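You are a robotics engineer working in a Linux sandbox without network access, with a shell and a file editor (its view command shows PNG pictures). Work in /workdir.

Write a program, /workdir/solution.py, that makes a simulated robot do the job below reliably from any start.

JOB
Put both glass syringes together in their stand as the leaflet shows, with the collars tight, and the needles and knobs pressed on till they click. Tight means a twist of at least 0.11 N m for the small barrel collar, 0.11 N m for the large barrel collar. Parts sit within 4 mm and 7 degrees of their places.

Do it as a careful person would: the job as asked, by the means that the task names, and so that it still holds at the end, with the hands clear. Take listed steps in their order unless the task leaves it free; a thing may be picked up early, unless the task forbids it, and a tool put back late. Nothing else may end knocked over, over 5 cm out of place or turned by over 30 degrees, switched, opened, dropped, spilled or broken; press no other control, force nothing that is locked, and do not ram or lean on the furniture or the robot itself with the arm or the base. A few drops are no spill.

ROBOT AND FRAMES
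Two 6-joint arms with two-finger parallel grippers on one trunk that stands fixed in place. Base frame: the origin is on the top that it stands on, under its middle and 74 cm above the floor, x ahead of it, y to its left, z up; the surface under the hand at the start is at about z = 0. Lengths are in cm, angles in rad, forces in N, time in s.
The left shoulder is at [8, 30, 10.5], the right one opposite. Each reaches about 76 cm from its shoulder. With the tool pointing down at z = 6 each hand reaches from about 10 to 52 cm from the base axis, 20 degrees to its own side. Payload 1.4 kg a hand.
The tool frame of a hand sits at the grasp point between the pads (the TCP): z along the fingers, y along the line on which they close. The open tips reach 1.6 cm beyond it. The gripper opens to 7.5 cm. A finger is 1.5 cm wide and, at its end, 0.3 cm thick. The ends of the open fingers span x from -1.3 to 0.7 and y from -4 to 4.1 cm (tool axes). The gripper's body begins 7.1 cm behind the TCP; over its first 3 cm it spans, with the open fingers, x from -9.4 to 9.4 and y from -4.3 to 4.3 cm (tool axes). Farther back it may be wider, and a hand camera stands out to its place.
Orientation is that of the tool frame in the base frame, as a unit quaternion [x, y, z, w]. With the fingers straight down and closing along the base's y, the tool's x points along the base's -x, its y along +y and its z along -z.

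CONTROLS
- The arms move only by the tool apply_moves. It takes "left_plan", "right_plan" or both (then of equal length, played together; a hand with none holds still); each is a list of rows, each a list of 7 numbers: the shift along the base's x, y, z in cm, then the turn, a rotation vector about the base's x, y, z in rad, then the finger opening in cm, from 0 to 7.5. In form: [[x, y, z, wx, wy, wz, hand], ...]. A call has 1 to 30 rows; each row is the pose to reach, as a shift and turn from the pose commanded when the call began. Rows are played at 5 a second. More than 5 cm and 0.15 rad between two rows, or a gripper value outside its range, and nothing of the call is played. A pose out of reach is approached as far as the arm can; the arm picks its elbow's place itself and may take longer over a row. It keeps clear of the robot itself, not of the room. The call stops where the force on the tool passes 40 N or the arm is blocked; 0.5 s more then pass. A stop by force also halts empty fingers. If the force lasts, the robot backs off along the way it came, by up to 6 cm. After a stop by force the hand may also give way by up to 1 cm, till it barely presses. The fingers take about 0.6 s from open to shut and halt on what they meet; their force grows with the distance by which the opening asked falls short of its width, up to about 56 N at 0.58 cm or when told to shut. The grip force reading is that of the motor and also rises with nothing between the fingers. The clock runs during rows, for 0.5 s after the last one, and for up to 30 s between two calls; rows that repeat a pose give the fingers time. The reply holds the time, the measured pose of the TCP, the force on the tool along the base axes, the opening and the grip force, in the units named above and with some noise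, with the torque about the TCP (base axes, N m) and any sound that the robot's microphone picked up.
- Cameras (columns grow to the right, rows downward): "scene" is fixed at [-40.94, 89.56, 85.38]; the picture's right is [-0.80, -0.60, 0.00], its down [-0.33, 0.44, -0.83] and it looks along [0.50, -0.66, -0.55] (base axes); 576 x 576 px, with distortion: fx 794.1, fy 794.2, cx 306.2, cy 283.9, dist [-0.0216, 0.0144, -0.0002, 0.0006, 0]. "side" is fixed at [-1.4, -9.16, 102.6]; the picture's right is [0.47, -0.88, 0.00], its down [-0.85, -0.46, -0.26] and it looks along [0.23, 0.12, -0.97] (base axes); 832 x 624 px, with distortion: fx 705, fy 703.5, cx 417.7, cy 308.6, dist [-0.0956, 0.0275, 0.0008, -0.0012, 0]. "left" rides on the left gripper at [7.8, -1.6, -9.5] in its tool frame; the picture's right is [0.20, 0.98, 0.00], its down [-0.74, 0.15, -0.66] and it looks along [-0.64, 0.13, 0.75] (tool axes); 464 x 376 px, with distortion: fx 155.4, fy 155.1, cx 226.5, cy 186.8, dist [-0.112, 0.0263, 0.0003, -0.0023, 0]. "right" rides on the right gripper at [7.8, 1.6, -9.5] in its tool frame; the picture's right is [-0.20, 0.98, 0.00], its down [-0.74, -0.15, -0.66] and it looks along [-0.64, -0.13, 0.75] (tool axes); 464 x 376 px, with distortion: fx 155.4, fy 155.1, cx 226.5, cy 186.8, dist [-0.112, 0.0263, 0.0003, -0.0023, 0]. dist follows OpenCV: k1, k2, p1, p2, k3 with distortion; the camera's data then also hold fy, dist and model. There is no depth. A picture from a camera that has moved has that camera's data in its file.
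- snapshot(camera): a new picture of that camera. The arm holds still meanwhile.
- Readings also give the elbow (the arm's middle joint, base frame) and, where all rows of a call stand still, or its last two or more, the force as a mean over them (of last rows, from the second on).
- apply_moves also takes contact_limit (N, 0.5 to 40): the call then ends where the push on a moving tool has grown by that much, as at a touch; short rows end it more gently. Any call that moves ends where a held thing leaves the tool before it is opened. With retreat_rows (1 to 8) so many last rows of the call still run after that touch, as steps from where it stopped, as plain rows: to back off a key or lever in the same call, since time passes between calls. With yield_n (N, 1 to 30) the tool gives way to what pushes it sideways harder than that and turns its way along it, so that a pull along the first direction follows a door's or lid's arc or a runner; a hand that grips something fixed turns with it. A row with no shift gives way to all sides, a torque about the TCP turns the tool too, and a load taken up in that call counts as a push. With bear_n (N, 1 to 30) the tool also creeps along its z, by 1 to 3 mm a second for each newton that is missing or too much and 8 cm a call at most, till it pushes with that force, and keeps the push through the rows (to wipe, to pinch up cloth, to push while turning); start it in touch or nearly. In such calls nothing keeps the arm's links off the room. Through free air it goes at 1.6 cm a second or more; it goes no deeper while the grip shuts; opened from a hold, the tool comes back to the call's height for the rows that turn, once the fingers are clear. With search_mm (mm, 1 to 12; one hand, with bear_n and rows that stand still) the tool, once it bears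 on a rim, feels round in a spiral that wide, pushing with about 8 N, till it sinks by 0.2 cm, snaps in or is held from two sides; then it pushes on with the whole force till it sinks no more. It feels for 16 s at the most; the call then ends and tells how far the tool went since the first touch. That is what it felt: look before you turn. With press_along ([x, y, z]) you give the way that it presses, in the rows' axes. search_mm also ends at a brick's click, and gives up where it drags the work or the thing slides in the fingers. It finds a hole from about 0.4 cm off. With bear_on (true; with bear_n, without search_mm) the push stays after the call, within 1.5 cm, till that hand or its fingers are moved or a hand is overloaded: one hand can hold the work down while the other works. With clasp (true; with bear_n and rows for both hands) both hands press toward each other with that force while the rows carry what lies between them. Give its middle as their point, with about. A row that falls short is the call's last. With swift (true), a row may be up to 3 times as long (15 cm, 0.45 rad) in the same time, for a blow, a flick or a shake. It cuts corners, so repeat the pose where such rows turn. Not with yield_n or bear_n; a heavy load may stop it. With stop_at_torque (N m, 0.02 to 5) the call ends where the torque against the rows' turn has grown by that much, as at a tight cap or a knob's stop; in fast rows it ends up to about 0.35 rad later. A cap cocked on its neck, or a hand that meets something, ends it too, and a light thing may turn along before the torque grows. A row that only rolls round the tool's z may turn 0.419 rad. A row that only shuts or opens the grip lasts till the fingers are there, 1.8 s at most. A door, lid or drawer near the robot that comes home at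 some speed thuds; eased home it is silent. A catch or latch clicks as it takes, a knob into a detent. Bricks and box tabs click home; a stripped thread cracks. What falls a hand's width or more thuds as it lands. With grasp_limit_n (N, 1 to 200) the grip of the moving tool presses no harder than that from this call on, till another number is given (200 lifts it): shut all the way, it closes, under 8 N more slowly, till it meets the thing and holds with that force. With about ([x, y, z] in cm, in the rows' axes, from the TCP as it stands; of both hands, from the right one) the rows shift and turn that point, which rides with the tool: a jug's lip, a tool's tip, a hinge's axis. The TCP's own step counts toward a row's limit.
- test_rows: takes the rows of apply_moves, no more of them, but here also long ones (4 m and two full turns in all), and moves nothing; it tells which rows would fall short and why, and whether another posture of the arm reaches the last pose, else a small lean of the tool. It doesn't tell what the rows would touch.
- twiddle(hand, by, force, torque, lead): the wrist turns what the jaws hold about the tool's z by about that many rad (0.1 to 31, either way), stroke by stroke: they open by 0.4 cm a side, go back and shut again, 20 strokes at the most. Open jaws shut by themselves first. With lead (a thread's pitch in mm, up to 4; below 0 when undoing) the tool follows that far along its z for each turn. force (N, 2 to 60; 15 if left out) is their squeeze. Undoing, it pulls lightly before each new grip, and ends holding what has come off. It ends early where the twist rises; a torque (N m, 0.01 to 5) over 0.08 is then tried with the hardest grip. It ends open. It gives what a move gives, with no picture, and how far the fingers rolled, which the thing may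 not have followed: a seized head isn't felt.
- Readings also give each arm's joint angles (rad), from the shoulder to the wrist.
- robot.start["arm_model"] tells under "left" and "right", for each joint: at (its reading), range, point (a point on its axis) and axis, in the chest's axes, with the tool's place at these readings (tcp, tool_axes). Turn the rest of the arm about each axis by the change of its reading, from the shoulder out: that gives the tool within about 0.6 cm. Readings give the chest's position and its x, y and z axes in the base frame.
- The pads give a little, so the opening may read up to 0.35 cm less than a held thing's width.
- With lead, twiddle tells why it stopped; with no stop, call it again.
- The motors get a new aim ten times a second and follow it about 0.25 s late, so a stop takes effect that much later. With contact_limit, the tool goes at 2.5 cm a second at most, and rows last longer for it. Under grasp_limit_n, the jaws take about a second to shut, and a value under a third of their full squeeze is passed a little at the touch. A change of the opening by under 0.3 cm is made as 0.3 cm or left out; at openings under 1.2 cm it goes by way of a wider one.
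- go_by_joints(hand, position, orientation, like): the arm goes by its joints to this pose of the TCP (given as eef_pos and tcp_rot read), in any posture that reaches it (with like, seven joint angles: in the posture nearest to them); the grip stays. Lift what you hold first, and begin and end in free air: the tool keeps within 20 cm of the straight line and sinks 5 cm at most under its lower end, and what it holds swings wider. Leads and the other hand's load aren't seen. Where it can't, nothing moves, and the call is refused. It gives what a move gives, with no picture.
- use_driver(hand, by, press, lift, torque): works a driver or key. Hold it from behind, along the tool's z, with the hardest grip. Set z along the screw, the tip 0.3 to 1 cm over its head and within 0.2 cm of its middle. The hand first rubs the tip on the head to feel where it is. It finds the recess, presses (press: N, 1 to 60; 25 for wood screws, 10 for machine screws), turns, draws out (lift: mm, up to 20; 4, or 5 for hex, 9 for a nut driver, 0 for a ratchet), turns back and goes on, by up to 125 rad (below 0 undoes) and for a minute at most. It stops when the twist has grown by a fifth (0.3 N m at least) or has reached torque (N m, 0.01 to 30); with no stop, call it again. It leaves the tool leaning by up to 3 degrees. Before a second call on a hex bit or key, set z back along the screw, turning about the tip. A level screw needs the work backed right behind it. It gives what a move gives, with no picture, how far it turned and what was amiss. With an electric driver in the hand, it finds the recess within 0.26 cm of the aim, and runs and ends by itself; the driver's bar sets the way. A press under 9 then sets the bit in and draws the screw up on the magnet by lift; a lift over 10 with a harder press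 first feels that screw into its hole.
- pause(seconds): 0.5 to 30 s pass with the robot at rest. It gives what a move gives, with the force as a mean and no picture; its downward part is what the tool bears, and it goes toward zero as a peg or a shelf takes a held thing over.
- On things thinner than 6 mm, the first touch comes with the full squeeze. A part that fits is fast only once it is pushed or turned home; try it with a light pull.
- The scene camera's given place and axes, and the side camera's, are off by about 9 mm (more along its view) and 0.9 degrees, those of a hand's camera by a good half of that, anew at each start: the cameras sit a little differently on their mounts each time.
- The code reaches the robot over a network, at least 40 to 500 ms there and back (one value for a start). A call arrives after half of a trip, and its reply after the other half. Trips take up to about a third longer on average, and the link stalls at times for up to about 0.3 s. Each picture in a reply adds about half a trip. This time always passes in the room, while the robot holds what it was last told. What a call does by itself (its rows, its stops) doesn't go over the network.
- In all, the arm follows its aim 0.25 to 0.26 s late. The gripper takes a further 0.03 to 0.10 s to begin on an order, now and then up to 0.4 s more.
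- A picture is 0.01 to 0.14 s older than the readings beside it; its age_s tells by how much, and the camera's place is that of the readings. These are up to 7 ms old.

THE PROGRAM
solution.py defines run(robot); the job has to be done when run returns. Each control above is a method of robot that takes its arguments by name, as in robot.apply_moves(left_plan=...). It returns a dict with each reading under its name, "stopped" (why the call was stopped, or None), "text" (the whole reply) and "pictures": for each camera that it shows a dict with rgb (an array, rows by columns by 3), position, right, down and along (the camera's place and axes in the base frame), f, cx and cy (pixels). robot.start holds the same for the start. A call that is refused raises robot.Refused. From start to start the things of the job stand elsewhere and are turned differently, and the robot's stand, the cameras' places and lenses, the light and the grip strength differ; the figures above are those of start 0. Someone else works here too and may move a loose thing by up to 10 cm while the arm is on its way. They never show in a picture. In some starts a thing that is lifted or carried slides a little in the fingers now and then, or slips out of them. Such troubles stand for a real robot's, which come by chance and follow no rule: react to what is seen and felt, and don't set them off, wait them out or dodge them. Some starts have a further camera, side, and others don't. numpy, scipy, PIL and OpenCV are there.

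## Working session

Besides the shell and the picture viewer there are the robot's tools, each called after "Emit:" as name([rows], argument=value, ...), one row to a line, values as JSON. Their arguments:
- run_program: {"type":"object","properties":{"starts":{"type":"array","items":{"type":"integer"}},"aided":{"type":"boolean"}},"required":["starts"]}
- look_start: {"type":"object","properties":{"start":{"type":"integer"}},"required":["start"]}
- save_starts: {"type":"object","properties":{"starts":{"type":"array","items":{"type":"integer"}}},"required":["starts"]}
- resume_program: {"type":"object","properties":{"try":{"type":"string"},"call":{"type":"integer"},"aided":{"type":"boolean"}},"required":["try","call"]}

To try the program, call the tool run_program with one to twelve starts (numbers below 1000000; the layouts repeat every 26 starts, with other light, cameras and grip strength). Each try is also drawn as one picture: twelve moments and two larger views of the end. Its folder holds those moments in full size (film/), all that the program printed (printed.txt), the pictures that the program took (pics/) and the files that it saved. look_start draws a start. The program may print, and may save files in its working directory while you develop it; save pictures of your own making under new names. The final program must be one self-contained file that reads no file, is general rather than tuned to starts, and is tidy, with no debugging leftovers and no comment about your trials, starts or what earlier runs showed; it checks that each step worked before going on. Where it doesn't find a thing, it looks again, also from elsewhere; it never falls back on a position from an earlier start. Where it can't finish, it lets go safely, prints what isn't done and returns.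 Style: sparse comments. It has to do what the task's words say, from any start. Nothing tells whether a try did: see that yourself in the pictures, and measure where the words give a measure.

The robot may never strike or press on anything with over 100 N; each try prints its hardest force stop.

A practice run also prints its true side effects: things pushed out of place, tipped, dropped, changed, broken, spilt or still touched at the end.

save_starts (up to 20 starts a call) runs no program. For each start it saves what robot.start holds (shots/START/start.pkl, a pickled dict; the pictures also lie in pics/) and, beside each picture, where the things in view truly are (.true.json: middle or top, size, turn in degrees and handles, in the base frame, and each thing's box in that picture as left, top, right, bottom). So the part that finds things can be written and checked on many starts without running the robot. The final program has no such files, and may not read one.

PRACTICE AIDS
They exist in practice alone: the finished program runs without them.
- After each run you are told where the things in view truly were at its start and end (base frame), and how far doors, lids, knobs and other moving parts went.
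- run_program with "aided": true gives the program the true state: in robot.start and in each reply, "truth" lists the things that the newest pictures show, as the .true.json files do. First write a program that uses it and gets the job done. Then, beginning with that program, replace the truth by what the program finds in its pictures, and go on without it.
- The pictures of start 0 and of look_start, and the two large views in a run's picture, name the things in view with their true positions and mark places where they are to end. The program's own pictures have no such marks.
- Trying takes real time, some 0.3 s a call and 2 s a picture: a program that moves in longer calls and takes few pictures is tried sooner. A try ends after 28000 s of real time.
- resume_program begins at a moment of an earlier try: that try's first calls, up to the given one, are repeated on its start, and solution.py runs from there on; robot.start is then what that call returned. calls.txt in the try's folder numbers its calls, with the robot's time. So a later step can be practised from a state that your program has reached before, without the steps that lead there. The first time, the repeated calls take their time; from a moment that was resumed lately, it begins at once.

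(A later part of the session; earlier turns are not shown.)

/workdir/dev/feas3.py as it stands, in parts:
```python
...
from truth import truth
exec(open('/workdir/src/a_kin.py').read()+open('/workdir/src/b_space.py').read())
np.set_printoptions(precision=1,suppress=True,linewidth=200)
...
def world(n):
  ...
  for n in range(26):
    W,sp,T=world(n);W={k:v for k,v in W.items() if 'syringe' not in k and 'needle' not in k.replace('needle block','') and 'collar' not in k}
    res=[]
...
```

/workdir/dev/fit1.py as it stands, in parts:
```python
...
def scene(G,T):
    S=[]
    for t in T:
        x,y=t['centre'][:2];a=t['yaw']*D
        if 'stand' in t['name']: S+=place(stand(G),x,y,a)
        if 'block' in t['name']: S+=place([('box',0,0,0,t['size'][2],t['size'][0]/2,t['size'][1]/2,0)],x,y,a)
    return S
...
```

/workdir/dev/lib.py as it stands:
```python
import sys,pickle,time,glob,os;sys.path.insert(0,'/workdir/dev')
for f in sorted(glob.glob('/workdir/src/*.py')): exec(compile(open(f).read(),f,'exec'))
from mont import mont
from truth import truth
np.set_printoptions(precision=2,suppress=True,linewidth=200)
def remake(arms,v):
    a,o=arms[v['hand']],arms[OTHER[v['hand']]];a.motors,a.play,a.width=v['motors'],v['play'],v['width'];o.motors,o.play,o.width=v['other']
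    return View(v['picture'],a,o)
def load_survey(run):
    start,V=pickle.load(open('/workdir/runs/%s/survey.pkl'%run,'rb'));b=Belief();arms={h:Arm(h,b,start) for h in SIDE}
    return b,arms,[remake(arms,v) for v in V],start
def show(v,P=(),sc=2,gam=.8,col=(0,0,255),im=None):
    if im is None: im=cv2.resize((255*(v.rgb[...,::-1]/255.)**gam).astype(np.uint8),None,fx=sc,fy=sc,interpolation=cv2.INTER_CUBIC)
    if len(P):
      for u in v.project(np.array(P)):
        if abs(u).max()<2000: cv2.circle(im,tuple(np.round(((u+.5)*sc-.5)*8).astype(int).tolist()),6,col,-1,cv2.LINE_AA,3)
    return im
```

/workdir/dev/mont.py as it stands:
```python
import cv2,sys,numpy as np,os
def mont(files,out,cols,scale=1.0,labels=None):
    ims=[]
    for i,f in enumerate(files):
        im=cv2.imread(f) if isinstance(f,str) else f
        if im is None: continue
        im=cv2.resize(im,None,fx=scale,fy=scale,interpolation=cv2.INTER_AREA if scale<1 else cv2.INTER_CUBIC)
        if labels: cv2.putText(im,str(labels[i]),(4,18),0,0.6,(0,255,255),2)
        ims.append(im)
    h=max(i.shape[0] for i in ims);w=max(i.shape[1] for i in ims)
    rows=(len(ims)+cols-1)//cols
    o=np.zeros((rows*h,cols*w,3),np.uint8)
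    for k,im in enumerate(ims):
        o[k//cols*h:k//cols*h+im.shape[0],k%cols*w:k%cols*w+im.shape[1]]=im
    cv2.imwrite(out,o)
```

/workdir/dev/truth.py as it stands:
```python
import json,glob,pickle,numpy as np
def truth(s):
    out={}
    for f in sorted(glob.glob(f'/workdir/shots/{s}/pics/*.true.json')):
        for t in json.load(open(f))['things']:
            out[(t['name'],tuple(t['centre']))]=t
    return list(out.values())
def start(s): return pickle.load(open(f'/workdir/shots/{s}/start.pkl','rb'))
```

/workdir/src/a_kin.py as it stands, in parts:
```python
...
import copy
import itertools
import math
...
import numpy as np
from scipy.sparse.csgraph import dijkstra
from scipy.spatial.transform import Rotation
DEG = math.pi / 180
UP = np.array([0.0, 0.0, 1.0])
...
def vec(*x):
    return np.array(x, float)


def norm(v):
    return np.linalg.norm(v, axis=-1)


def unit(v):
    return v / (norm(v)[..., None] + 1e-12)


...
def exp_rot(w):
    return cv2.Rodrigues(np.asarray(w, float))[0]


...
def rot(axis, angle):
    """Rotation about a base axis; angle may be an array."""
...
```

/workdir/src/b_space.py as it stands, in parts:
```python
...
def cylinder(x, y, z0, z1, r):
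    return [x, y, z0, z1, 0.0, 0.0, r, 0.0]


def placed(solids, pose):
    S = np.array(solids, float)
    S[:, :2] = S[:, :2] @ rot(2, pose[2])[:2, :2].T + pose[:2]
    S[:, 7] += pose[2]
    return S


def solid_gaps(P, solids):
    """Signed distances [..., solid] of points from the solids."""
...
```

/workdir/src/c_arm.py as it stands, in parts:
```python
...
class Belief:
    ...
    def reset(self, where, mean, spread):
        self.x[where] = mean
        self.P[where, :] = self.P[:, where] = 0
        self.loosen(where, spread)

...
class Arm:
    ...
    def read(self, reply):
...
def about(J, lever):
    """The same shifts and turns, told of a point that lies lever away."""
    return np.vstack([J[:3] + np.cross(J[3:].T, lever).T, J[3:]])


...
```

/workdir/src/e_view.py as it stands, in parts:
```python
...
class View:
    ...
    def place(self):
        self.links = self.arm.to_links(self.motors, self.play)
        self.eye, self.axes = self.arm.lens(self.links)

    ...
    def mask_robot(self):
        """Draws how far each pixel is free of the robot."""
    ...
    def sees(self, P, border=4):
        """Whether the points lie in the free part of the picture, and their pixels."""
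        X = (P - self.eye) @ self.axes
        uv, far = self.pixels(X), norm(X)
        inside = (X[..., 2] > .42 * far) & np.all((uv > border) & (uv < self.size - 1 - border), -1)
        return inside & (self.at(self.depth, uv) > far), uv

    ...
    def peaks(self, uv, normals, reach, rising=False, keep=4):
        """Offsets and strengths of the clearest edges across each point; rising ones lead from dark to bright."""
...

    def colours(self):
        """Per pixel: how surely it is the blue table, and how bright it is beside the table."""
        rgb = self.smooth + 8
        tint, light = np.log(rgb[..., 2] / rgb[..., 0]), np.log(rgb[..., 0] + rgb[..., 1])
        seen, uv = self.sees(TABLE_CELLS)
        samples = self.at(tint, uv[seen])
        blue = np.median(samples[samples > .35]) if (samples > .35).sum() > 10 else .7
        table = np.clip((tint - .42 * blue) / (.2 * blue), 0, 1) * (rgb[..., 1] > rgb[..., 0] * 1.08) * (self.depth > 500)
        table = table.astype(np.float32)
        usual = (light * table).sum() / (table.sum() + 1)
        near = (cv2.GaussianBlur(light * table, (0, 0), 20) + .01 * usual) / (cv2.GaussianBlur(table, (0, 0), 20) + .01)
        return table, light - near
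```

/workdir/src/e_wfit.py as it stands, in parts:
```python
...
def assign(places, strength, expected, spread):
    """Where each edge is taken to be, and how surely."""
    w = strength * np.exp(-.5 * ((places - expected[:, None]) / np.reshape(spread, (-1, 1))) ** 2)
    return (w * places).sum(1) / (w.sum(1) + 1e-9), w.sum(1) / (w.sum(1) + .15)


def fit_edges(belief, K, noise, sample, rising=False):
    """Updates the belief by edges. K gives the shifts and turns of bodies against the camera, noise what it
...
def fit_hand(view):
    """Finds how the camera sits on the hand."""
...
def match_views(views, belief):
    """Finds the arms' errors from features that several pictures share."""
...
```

View /workdir/v/a.png

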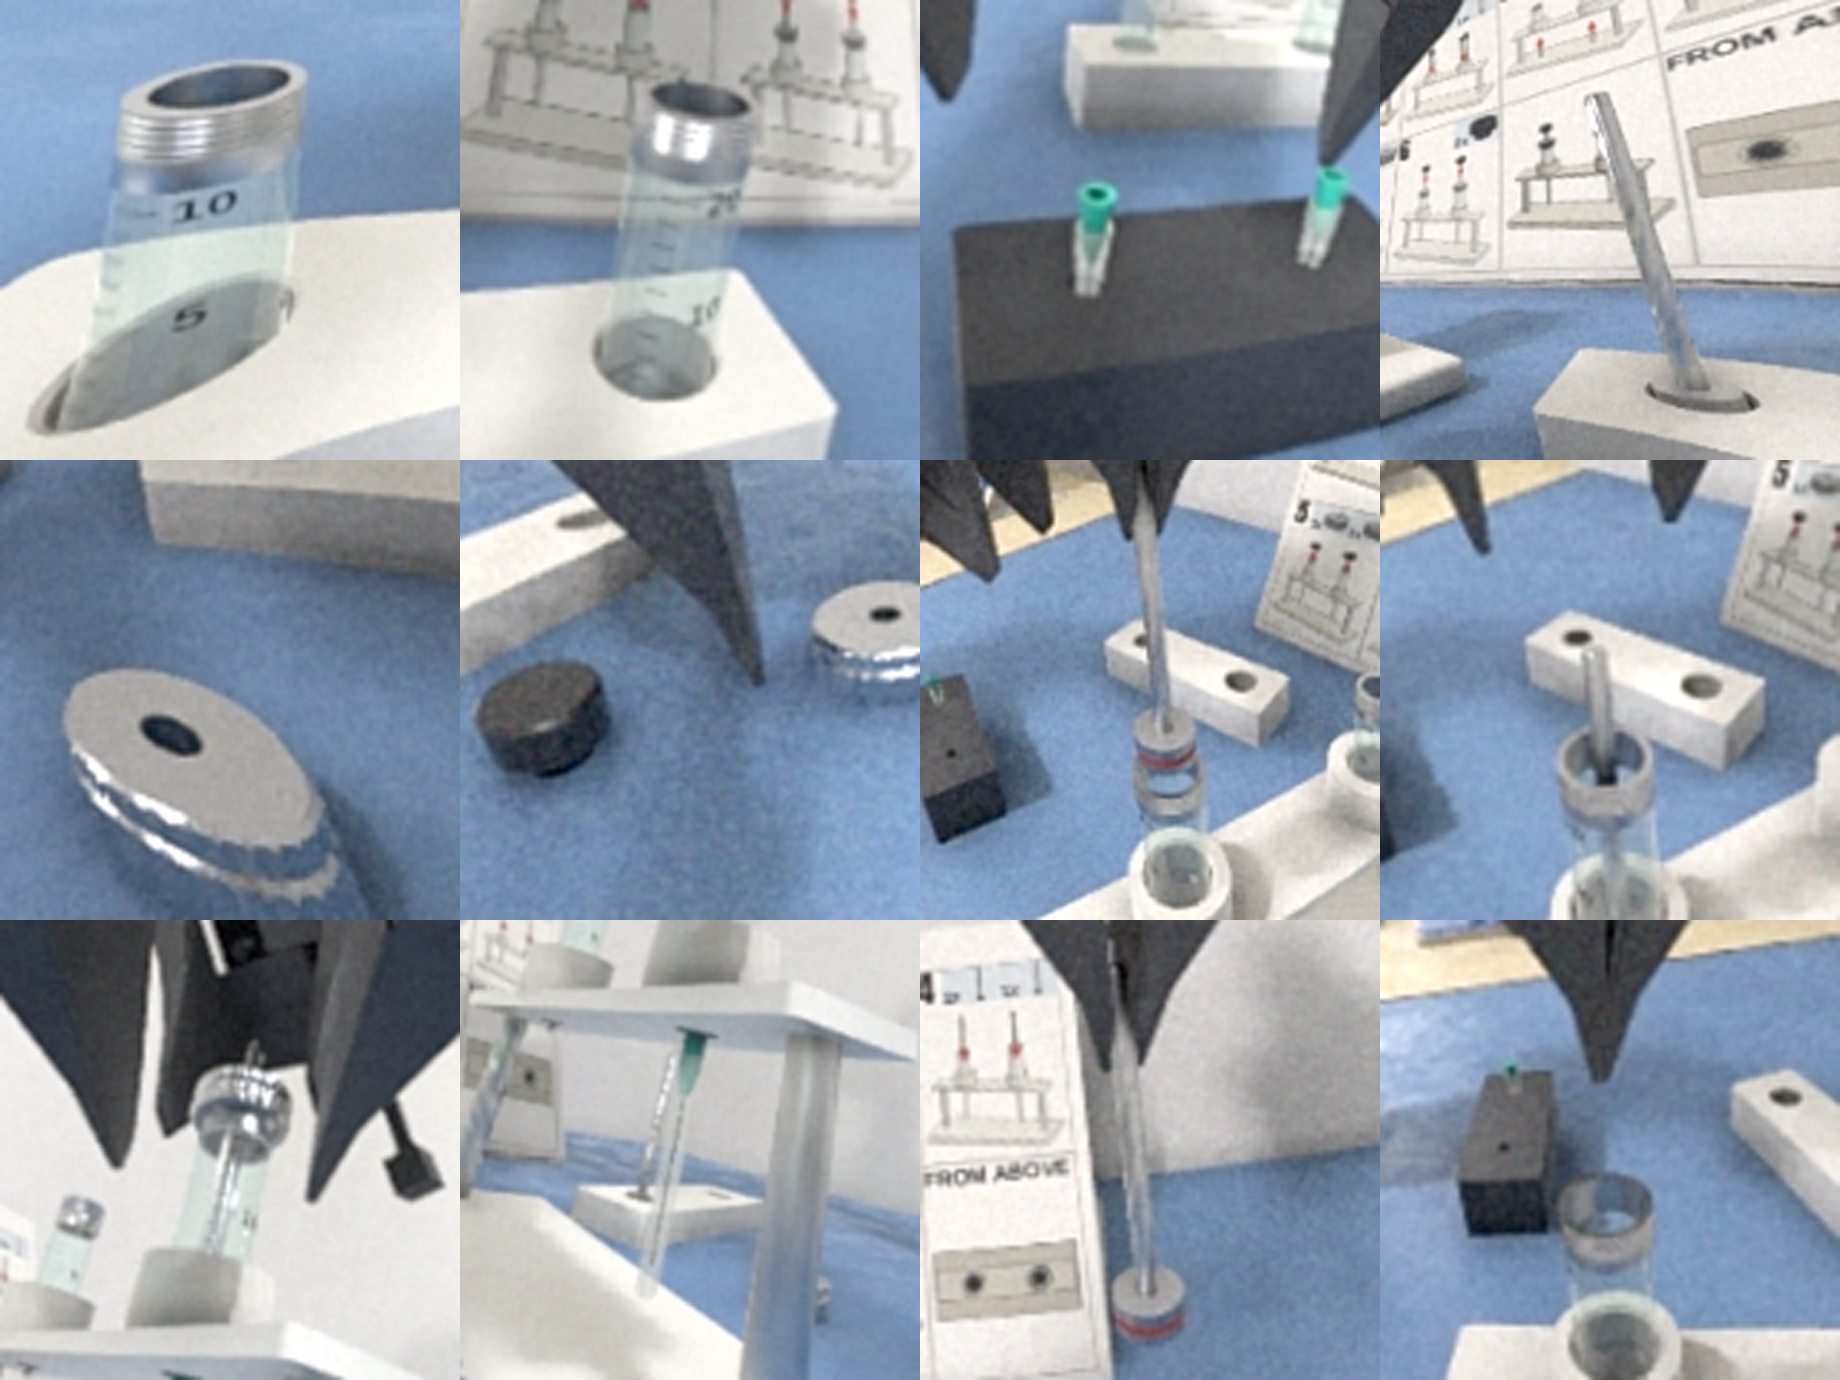

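```bash
cd /workdir; cat > src/d_things.py <<'E'


# ---------------------------------------------------------------- the things of the job

SIZES = ('small', 'large')
SLOT = {'small': -5.0, 'large': 5.0}
BARREL_RADIUS = {'small': 1.0, 'large': 1.2}
BARREL_LENGTH = {'small': 7.4, 'large': 8.6}
PLUNGER_LENGTH = {'small': 9.2, 'large': 10.4}
SLEEVE_TOP, BARREL_SEAT, PLUNGER_SEAT, NOZZLE, NEEDLE_LENGTH = 11.8, 8.6, 1.3, 1.0, 6.3
COLLAR_HEIGHT, KNOB_HEIGHT = 1.3, 1.6


def rod(z0, z1, r):
    return cylinder(0, 0, z0, z1, r)


def ring(x, z, r):
    return cylinder(x, 0, z, z, r)


def shapes():
    """Opaque solids of each thing, and those that only show as edges."""
    R, H = BARREL_RADIUS, BARREL_LENGTH
    out = {
        'leaflet': ([box(0, z * .29, z, z + 4, 21, 9.65 - z * .29) for z in range(0, 26, 4)], []),
        'stand': ([box(0, 0, 0, 1.3, 11, 5), box(0, 0, 9, 9.6, 10.5, 2.23)] + [cylinder(x, 0, 1.3, 9, .56) for x in (-9.2, 9.2)]
                  + [cylinder(SLOT[s], 0, 9.6, SLEEVE_TOP, 1.9) for s in SIZES], [ring(SLOT[s], SLEEVE_TOP, R[s] + .03) for s in SIZES]),
        'barrel block': ([box(0, 0, 0, 3.4, 8, 2.5)], [ring(SLOT[s], 3.4, R[s] + .1) for s in SIZES]),
        'plunger block': ([box(0, 0, 0, 1.6, 8, 2.5)], [ring(SLOT[s], 1.6, R[s] - .15) for s in SIZES]),
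        'needle block': ([box(0, 0, 0, 4.4, 6, 2.5)], [])}
    for s in SIZES:
        out[s + ' barrel'] = ([rod(H[s] - 1.3, H[s], R[s]), rod(0, NOZZLE, .22)],
                              [rod(NOZZLE, H[s] - 1.3, R[s]), ring(0, H[s], R[s] - .2)])
        out[s + ' plunger'] = ([rod(0, 1.2, R[s] - .25), rod(1.2, PLUNGER_LENGTH[s], .25)], [])
        out[s + ' needle'] = ([rod(5.5, NEEDLE_LENGTH, .4)], [rod(0, 5.5, .3), ring(0, NEEDLE_LENGTH, .2)])
        out[s + ' collar'] = ([rod(0, COLLAR_HEIGHT, R[s] + .4)], [ring(0, COLLAR_HEIGHT, .35)])
        out[s + ' knob'] = ([rod(.7, KNOB_HEIGHT, 1.2), rod(0, .7, .5)], [])
    return out


BOX_EDGES = np.array([(a, b) for a, b in itertools.combinations(itertools.product((-1, 1), repeat=3), 2)
                      if np.sum(np.not_equal(a, b)) == 1], float)


def outline(solids, eye, step):
    """Points and tangents along the edges and silhouettes of solids that lie square to their frame."""
    P, T = [], []

    def line(a, b):
        n = int(norm(b - a) / step + .3)
        P.append(a + (np.arange(n)[:, None] + 1) / (n + 1) * (b - a))
        T.append(np.tile(unit(b - a), (n, 1)))

    for x, y, z0, z1, hx, hy, r, _ in solids:
        if r == 0:
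            for a, b in BOX_EDGES * [hx, hy, (z1 - z0) / 2] + [x, y, (z0 + z1) / 2]:
                line(a, b)
            continue
        d = eye[:2] - [x, y]
        toward, half = math.atan2(d[1], d[0]), math.acos(min(1, r / norm(d)))
        for a in (toward - half, toward + half):
            foot = vec(x + r * math.cos(a), y + r * math.sin(a), 0)
            line(foot + z0 * UP, foot + z1 * UP)
        axes = rot(2, np.linspace(0, 2 * math.pi, max(6, int(7 * r / step)), endpoint=False) + toward)
        for z in {z0, z1}:
            P.append(r * axes[..., 0] + [x, y, z])
            T.append(axes[..., 1])
    return np.vstack(P), np.vstack(T)


def hidden(P, eye, solids, skin=.04):
    """Whether solids that lie square to their frame stand between the points and the eye."""
    d = np.where(abs(eye - P) < 1e-9, 1e-9, eye - P)
    out = np.zeros(len(P), bool)
    for x, y, z0, z1, hx, hy, r, _ in solids:
        o, half = P - [x, y, (z0 + z1) / 2], vec(hx + r, hy + r, (z1 - z0) / 2) - skin
        a, b = (-half - o) / d, (half - o) / d
        enter, leave = np.maximum(np.minimum(a, b).max(1), 0), np.minimum(np.maximum(a, b).min(1), 1)
        if r:
            dd, od = (d[:, :2] ** 2).sum(1), (o * d)[:, :2].sum(1)
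            root = np.sqrt(np.maximum(od * od - dd * ((o[:, :2] ** 2).sum(1) - (r - skin) ** 2), 0))
            enter, leave = np.maximum(enter, (-od - root) / dd), np.minimum(leave, (-od + root) / dd)
        out |= leave > enter
    return out


def spread_of(side, up, lean, yaw=0.0):
    return vec(side, side, up, lean * DEG, lean * DEG, yaw * DEG)


class Thing:
    """A body whose pose is believed in the frame of its parent: the table (None), a thing or an arm."""

    def __init__(self, name, opaque, clear, belief):
        self.name, self.kind, self.size = name, name.split()[-1], name.split()[0]
        self.opaque, self.solids = np.array(opaque, float), np.array(opaque + clear, float)
        self.height = self.solids[:, 3].max()
        self.belief, self.where = belief, belief.add(np.zeros(6), np.zeros(6))
        self.parent, self.turn, self.found = None, np.eye(3), False

    def base(self):
        return self.parent.frame() if self.parent else (np.zeros(3), np.eye(3))

    def frame(self):
        (p, R), x = self.base(), self.belief.x[self.where]
        return p + R @ x[:3], R @ exp_rot(x[3:]) @ self.turn

    def point(self, z, x=0.0):
        p, R = self.frame()
        return p + R @ vec(x, 0, z)

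    @property
    def yaw(self):
        R = self.frame()[1]
        return math.atan2(R[1, 0], R[0, 0])

    @property
    def root(self):
        """The thing on the table, or the arm, that carries it."""
        return self.parent.root if isinstance(self.parent, Thing) else self.parent or self

    @property
    def known(self):
        return self.found and (not isinstance(self.parent, Thing) or self.parent.known)

    def jacobian(self, point):
        J = self.parent.jacobian(point) if self.parent else np.zeros((6, len(self.belief.x)))
        J[:, self.where] += about(np.kron(np.eye(2), self.base()[1]), point - self.frame()[0])
        return J

    def put(self, parent, p, R, spread, pivot_z=0.0):
        """Believes it at the world pose p, R, carried by parent."""
        self.parent, self.found = parent, True
        origin, axes = self.base()
        self.turn = axes.T @ R
        self.belief.reset(self.where, np.r_[(p - origin) @ axes, 0, 0, 0], np.zeros(6))
        self.loosen(spread, pivot_z)

    def seat(self, parent, z, x, spread, pivot_z=0.0):
        self.put(parent, parent.point(z, x), parent.frame()[1], spread, pivot_z)

    def loosen(self, spread, pivot_z=0.0):
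        """Adds doubt, told in its own axes about the point pivot_z up its axis."""
        self.belief.loosen(self.where, np.kron(np.eye(2), self.turn) @ about(np.diag(spread), -pivot_z * UP))

    def upright(self):
        """Its solids in the world, with any lean left out."""
        S = self.solids[self.solids[:, 3] > self.solids[:, 2]]
        return placed(S + self.point(0)[2] * vec(0, 0, 1, 1, 0, 0, 0, 0), np.r_[self.point(self.height / 2)[:2], self.yaw])

    def spheres(self):
        """Of a round part, in the world."""
        return np.array([(*self.point(z), r) for _, _, z0, z1, _, _, r, _ in self.solids if z1 > z0
                         for z in np.linspace(z0 + min(r, (z1 - z0) / 2), z1 - min(r, (z1 - z0) / 2), 1 + int((z1 - z0) / 1.1))])


class Scene:
    def __init__(self, belief, wall):
        self.belief, self.wall, self.back = belief, wall, 66.0
        self.things = {name: Thing(name, *shape, belief) for name, shape in shapes().items()}

    def __getitem__(self, name):
        return self.things[name]

    def known(self):
        return [thing for thing in self.things.values() if thing.known]

    def family(self, thing):
        """The thing and all that it carries."""
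        return [thing] + [t for child in self.things.values() if child.parent is thing for t in self.family(child)]

    def solids(self, without=()):
        out = {'table': [box(30, 0, -20, 0, 200, 200)],
               'walls': [box(0, self.wall - 50, 0, 200, 200, 50), box(self.back + 50, 0, 0, 200, 50, 200)]}
        if not self['leaflet'].found:
            out['unseen leaflet'] = [box(103, 0, 0, 200, 50, 200), box(95, 0, 0, 16, 50, 200)]
        if not all(self[name].found for name in ('stand', 'barrel block', 'plunger block')):
            out['unseen things'] = [box(43, 0, 0, 12, 23, 80), box(12, 0, 0, 12, 12, 19)]
        out.update({t.name: t.upright() for t in self.known() if isinstance(t.root, Thing)})
        return {name: np.array(solids, float) for name, solids in out.items() if name not in without}

    def edges(self, view, things):
        """For each thing, its edge points and tangents in the world that the view should show."""
        found = []
        for thing in things:
            p, R = thing.frame()
            P, T = outline(thing.solids, (view.eye - p) @ R, .02 * norm(view.eye - thing.point(thing.height / 2)))
            P, T = P @ R.T + p, T @ R.T
            keep = view.sees(P)[0] & (norm(np.cross(T, unit(P - view.eye))) > .25)
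            found.append((P[keep], T[keep]))
        P = np.vstack([P for P, _ in found])
        shown = np.ones(len(P), bool)
        for thing in self.known():
            p, R = thing.frame()
            if thing.kind != 'leaflet':
                shown &= ~hidden((P - p) @ R, (view.eye - p) @ R, thing.opaque)
        parts = np.split(shown, np.cumsum([len(P) for P, _ in found])[:-1])
        return [(P[keep], T[keep]) for (P, T), keep in zip(found, parts)]

    def fit(self, view, things):
        origins = [thing.point(thing.height / 2) for thing in things]

        def sample():
            view.place()
            parts = [view.edges(P, T, origin) for (P, T), origin in zip(self.edges(view, things), origins)]
            uv, normals = (np.vstack([part[k] for part in parts]) for k in (0, 1))
            return block_diag(*[part[2] for part in parts]), lambda reach: view.peaks(uv, normals, reach)

        view.place()
        K = np.vstack([thing.jacobian(origin) - view.jacobian(origin) for thing, origin in zip(things, origins)])
        noise = np.concatenate([np.repeat([.0015 * norm(origin - view.eye), .001], 3) for origin in origins])
        fit_edges(self.belief, K, noise, sample)
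        view.place()

    def support(self, view, things):
        """For each thing, how surely the picture shows each of its edge points."""
        out = []
        for P, T in self.edges(view, things):
            uv, normals, _ = view.edges(P, T, view.eye)
            out.append(assign(*view.peaks(uv, normals, 3), np.zeros(len(P)), .7)[1] if len(P) else np.zeros(0))
        return out
E
sed -i 's/^from scipy.sparse.csgraph/from scipy.linalg import block_diag\nfrom scipy.sparse.csgraph/' src/a_kin.py
cat > src/e_xmap.py <<'E'


# ---------------------------------------------------------------- finding things on the table

CELL = .25
GRID = np.dstack(np.meshgrid(np.arange(-4, 82, CELL), np.arange(-86, 64, CELL), indexing='ij'))
ROBOT_FEET = np.array([box(6, -30, -1, 9, 3.8, 9.6), box(6, 30, -1, 9, 3.8, 9.6), cylinder(0, 0, -1, 9, 5.2)])


def table_map(views, z):
    """What the views agree to show at this height: not the table, something dark, and the weight of it."""
    P = np.dstack([GRID, np.full(GRID.shape[:2], z)]).astype(np.float32)
    total = np.zeros(GRID.shape[:2] + (3,), np.float32)
    for view in views:
        view.place()
        seen, uv = view.sees(P)
        far = norm(P - view.eye)
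        weight = seen * np.minimum(1, (28 / far) ** 2) * np.clip(4 * (view.eye[2] - z) / far - .9, 0, 1)
        total += weight[..., None] * cv2.remap(view.colours, uv.astype(np.float32), None, cv2.INTER_LINEAR)
    return total[..., 0] / (total[..., 2] + .02), total[..., 1] / (total[..., 2] + .02), total[..., 2]


def footprint_scores(evidence, hx, hy, r, yaws, rim=1.5):
    """How much more evidence lies within a footprint than round it: the best score and yaw for each cell."""
    n = int((math.hypot(hx, hy) + r + rim) / CELL) + 2
    P = np.dstack(np.meshgrid(*[np.arange(-n, n + 1) * CELL] * 2, [0], indexing='ij'))
    best, turn = np.full(evidence.shape, -9.0), np.zeros(evidence.shape)
    for yaw in yaws:
        gap = solid_gaps(P, np.array([[0, 0, -99, 99, hx, hy, r, yaw]]))[..., 0]
        inside, outside = (gap < -.1) * np.where(gap > -rim, 1, .4), (gap > .2) & (gap < rim)
        score = cv2.filter2D(evidence, -1, (inside / inside.sum() - outside / outside.sum()).astype(np.float32))
        best, turn = np.maximum(best, score), np.where(score > best, yaw, turn)
    return best, turn


def best_places(score, turn, count, apart):
    places, score = [], score.copy()
    for _ in range(count):
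        i = np.unravel_index(score.argmax(), score.shape)
        places.append((score[i], np.r_[GRID[i], 0], turn[i]))
        score[norm(GRID - GRID[i]) < apart] = -9
    return places


def covered(solids, margin):
    P = np.dstack([GRID, np.full(GRID.shape[:2], .5)])
    return solid_gaps(P, solids + [0, 0, -99, 0, 0, 0, 0, 0]).min(-1) < margin


def candidates(scene, thing, views, count=3):
    """Likely places of a thing that stands on the table: score, foot and yaw."""
    _, _, _, top, hx, hy, r, _ = thing.opaque[0]
    solid, dark, _ = table_map(views, 1.0 if thing.kind == 'leaflet' else top - .3 * (r > 0))
    if thing.kind == 'knob' or thing.name == 'needle block':
        evidence = (solid + dark) / 2
    else:
        evidence = solid - .7 * dark
    taken = covered(np.vstack([ROBOT_FEET] + [t.upright()[:1] for t in scene.known() if t.parent is None and t is not thing]), .3)
    taken |= (GRID[..., 1] < scene.table[0]) | (GRID[..., 0] > scene.table[1])
    if thing.kind == 'leaflet':
        score, turn = footprint_scores(evidence, hx, hy, 0, np.arange(-135, -44, 2) * DEG, 2.5)
    else:
        score, turn = footprint_scores(evidence * ~taken, hx, hy, r, np.arange(0, 180, 180 if r else 3) * DEG)
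        score[taken] = -9
    return best_places(score, turn, count, 2.2 if r else 4)
E
python3 - <<'E'
s=open('/workdir/src/e_view.py').read()
s=s.replace('''    def colours(self):
        """Per pixel: how surely it is the blue table, and how bright it is beside the table."""''','''    @functools.cached_property
    def colours(self):
        """Per pixel: how surely it is not the blue table, how dark it is beside the table, and one."""''')
s=s.replace("        return table, light - near\n","        return np.dstack([1 - table, np.clip(-2 * (light - near) - .3, 0, 1), np.ones_like(table)])\n")
open('/workdir/src/e_view.py','w').write(s)
s=open('/workdir/src/a_kin.py').read().replace('import itertools','import functools\nimport itertools');open('/workdir/src/a_kin.py','w').write(s)
E
cat > dev/t2.py <<'E'
from lib import *
ims=[]
def tr(st,name):
    key={'stand':'stand','small collar':'small barrel collar','large collar':'large barrel collar','small knob':'knob','large knob':'knob'}.get(name,name)
    return [t for t in truth(st%26) if key in t['name']]
for st in (26,28,35,36,44,46,49,30):
    t=time.time();b,arms,V,start=load_survey('018_start%d'%st);sc=Scene(b,-42);sc.table=(-99,99)
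    for v in V: fit_hand(v)
    match_views(V,b)
    for v in V: v.mask_robot()
    print(st)
    for name in ('leaflet','stand','needle block','barrel block','plunger block','small collar','small knob'):
        t=time.time();C=candidates(sc,sc[name],V,4);T=tr(st,name) if 'collar' not in name else tr(st,'collar')
        print('  ',name,' | '.join('%.2f d%.1f y%.0f'%(s,*min([(norm(p[:2]-k['centre'][:2]),(y/DEG-k['yaw']+90)%180-90) for k in T]+[(99,0)])) for s,p,y in C),'%.1fs'%(time.time()-t))
        k=0 if name!='barrel block' else np.argmin([norm(c[1][:2]-T[0]['centre'][:2]) for c in C])
        if 'small' not in name: sc[name].put(None,C[k][1],rot(2,C[k][2]),spread_of(.5,0,0,2))
    so,da,w=table_map(V,1.3);ims.append((np.dstack([so,so-da*.7,so+(w<.05)*.4]).clip(0,1)*255).astype(np.uint8)[::-1,::-1])
mont(ims,'/workdir/v/a.png',3,1)
E
cd dev; python3 t2.py
```

```text
26
   leaflet 0.47 d2.1 y-1 | 0.38 d4.6 y1 | 0.36 d4.6 y-1 | 0.32 d8.3 y1 1.2s
   stand 0.58 d0.7 y0 | 0.47 d34.4 y-78 | 0.46 d32.3 y-75 | 0.43 d31.4 y81 1.2s
   needle block 0.34 d0.5 y-1 | 0.29 d27.8 y-67 | 0.27 d32.1 y23 | 0.24 d35.5 y23 1.1s
   barrel block 0.56 d0.4 y2 | 0.49 d48.0 y-22 | 0.44 d35.0 y-16 | 0.42 d39.0 y-16 1.0s
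   plunger block 0.70 d0.5 y1 | 0.42 d4.3 y1 | 0.41 d3.9 y1 | 0.40 d54.0 y-74 1.1s
   small collar 0.97 d0.4 y62 | 0.90 d0.4 y57 | 0.54 d46.6 y62 | 0.52 d39.0 y57 0.6s
   small knob 0.76 d0.7 y23 | 0.60 d0.6 y-22 | 0.49 d65.8 y-22 | 0.42 d18.9 y23 0.5s
28
   leaflet 0.43 d99.0 y0 | 0.33 d99.0 y0 | 0.32 d99.0 y0 | 0.31 d99.0 y0 1.2s
   stand 0.62 d1.4 y-2 | 0.45 d31.9 y-77 | 0.42 d35.4 y-77 | 0.41 d5.4 y-2 1.2s
   needle block 0.35 d1.8 y-1 | 0.29 d56.3 y-13 | 0.24 d38.7 y74 | 0.24 d39.6 y-19 1.1s
   barrel block 0.60 d1.3 y2 | 0.52 d68.5 y8 | 0.51 d33.5 y20 | 0.50 d65.4 y8 1.0s
   plunger block 0.63 d1.8 y0 | 0.50 d61.4 y-51 | 0.46 d61.5 y78 | 0.46 d47.2 y-30 1.0s
   small collar 0.93 d1.5 y85 | 0.87 d1.6 y71 | 0.46 d53.0 y85 | 0.45 d22.6 y85 0.5s
   small knob 0.76 d1.9 y72 | 0.44 d26.0 y1 | 0.41 d1.8 y1 | 0.41 d31.6 y1 0.5s
35
   leaflet 0.35 d2.3 y0 | 0.29 d13.5 y20 | 0.28 d96.3 y-10 | 0.27 d21.3 y-24 1.1s
   stand 0.69 d0.9 y-1 | 0.51 d25.2 y-16 | 0.48 d21.9 y-1 | 0.42 d3.7 y-1 1.2s
   needle block 0.42 d0.9 y0 | 0.26 d4.3 y0 | 0.26 d50.6 y15 | 0.25 d25.7 y-3 1.1s
   barrel block 0.80 d49.7 y-21 | 0.71 d50.9 y-21 | 0.66 d52.4 y-21 | 0.64 d55.2 y-21 1.0s
   plunger block 0.77 d0.9 y-2 | 0.50 d4.3 y1 | 0.49 d3.9 y1 | 0.49 d49.7 y28 1.0s
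   small collar 0.97 d0.9 y89 | 0.92 d0.8 y51 | 0.42 d38.5 y89 | 0.41 d44.6 y89 0.5s
   small knob 0.76 d0.9 y29 | 0.75 d39.2 y29 | 0.58 d1.7 y59 | 0.42 d8.7 y29 0.6s
36
   leaflet 0.39 d99.0 y0 | 0.36 d99.0 y0 | 0.35 d99.0 y0 | 0.34 d99.0 y0 1.1s
   stand 0.62 d0.3 y1 | 0.56 d29.4 y4 | 0.55 d25.6 y1 | 0.42 d4.1 y1 1.2s
   needle block 0.42 d0.7 y-5 | 0.29 d66.4 y-14 | 0.28 d3.5 y-29 | 0.26 d69.9 y-32 1.1s
   barrel block 0.53 d52.4 y-9 | 0.50 d85.2 y-30 | 0.46 d48.4 y-3 | 0.43 d3.5 y0 1.0s
   plunger block 0.69 d0.2 y0 | 0.65 d51.2 y6 | 0.57 d52.8 y-6 | 0.52 d47.3 y3 1.0s
   small collar 0.97 d0.8 y-56 | 0.89 d0.7 y-86 | 0.71 d35.0 y-56 | 0.70 d28.1 y-56 0.6s
   small knob 0.66 d0.7 y68 | 0.60 d30.1 y68 | 0.51 d0.2 y-11 | 0.48 d43.9 y-11 0.6s
44
   leaflet 0.39 d25.2 y-3 | 0.39 d1.7 y1 | 0.32 d3.5 y1 | 0.29 d21.3 y17 1.1s
   stand 0.39 d24.9 y9 | 0.35 d28.9 y9 | 0.33 d18.6 y6 | 0.32 d68.5 y-81 1.2s
   needle block 0.35 d48.8 y-90 | 0.29 d35.3 y63 | 0.28 d45.8 y-90 | 0.27 d5.8 y-6 1.0s
   barrel block 0.45 d40.8 y-6 | 0.42 d47.8 y-36 | 0.40 d51.6 y81 | 0.40 d68.1 y-39 1.0s
   plunger block 0.38 d13.7 y84 | 0.38 d47.3 y0 | 0.37 d52.0 y-87 | 0.36 d83.8 y0 1.0s
   small collar 0.98 d0.3 y62 | 0.51 d39.7 y66 | 0.49 d20.1 y66 | 0.42 d24.4 y66 0.5s
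   small knob 0.72 d0.4 y71 | 0.69 d51.9 y71 | 0.54 d54.6 y71 | 0.53 d57.0 y71 0.6s
46
   leaflet 0.43 d99.0 y0 | 0.35 d99.0 y0 | 0.32 d99.0 y0 | 0.32 d99.0 y0 1.2s
   stand 0.67 d1.1 y-2 | 0.47 d5.1 y-2 | 0.44 d3.1 y-5 | 0.43 d23.2 y-5 1.2s
   needle block 0.41 d0.7 y-1 | 0.27 d48.0 y8 | 0.25 d43.2 y38 | 0.24 d4.3 y-4 1.1s
   barrel block 0.65 d1.0 y0 | 0.64 d49.4 y-54 | 0.57 d80.4 y-30 | 0.49 d5.2 y0 1.0s
   plunger block 0.72 d1.0 y-1 | 0.54 d46.3 y26 | 0.43 d3.7 y-1 | 0.43 d44.7 y26 1.0s
   small collar 0.94 d0.6 y70 | 0.91 d0.5 y-89 | 0.54 d26.9 y70 | 0.48 d25.1 y70 0.5s
   small knob 0.82 d0.6 y-27 | 0.63 d1.3 y-70 | 0.41 d32.3 y-27 | 0.39 d53.1 y-70 0.5s
49
   leaflet 0.40 d1.9 y-2 | 0.35 d28.9 y-2 | 0.34 d24.7 y-8 | 0.34 d34.2 y8 1.2s
   stand 0.75 d1.1 y0 | 0.50 d19.3 y-3 | 0.47 d22.8 y-6 | 0.46 d4.3 y0 1.1s
   needle block 0.35 d0.9 y0 | 0.25 d4.6 y-12 | 0.25 d46.8 y9 | 0.24 d44.7 y9 1.1s
   barrel block 0.53 d43.4 y81 | 0.52 d41.8 y81 | 0.50 d40.9 y81 | 0.49 d1.3 y0 1.0s
   plunger block 0.79 d0.9 y0 | 0.49 d4.4 y0 | 0.44 d4.2 y0 | 0.42 d42.8 y36 1.0s
   small collar 0.93 d0.8 y-79 | 0.91 d0.8 y88 | 0.75 d40.6 y-79 | 0.53 d37.5 y-79 0.6s
   small knob 0.51 d0.9 y49 | 0.48 d49.5 y49 | 0.41 d20.3 y-47 | 0.39 d41.5 y49 0.5s
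30
   leaflet 0.50 d2.0 y-1 | 0.34 d5.1 y-3 | 0.34 d3.9 y-1 | 0.33 d34.1 y9 1.2s
   stand 0.71 d0.5 y-2 | 0.46 d4.6 y-2 | 0.45 d21.5 y-56 | 0.43 d3.8 y-2 1.2s
   needle block 0.47 d0.4 y-1 | 0.28 d4.4 y-28 | 0.27 d4.1 y-73 | 0.25 d71.3 y-10 1.0s
   barrel block 0.76 d53.9 y-11 | 0.62 d56.2 y-8 | 0.61 d38.4 y-2 | 0.59 d58.6 y-11 1.0s
   plunger block 0.45 d49.6 y-6 | 0.39 d36.8 y-6 | 0.39 d35.3 y-6 | 0.39 d43.9 y-6 1.0s
   small collar 0.89 d0.3 y63 | 0.85 d0.3 y74 | 0.53 d13.8 y63 | 0.45 d13.0 y74 0.5s
   small knob 0.74 d0.5 y51 | 0.71 d0.5 y-32 | 0.58 d66.9 y-32 | 0.50 d68.9 y-32 0.5s
```

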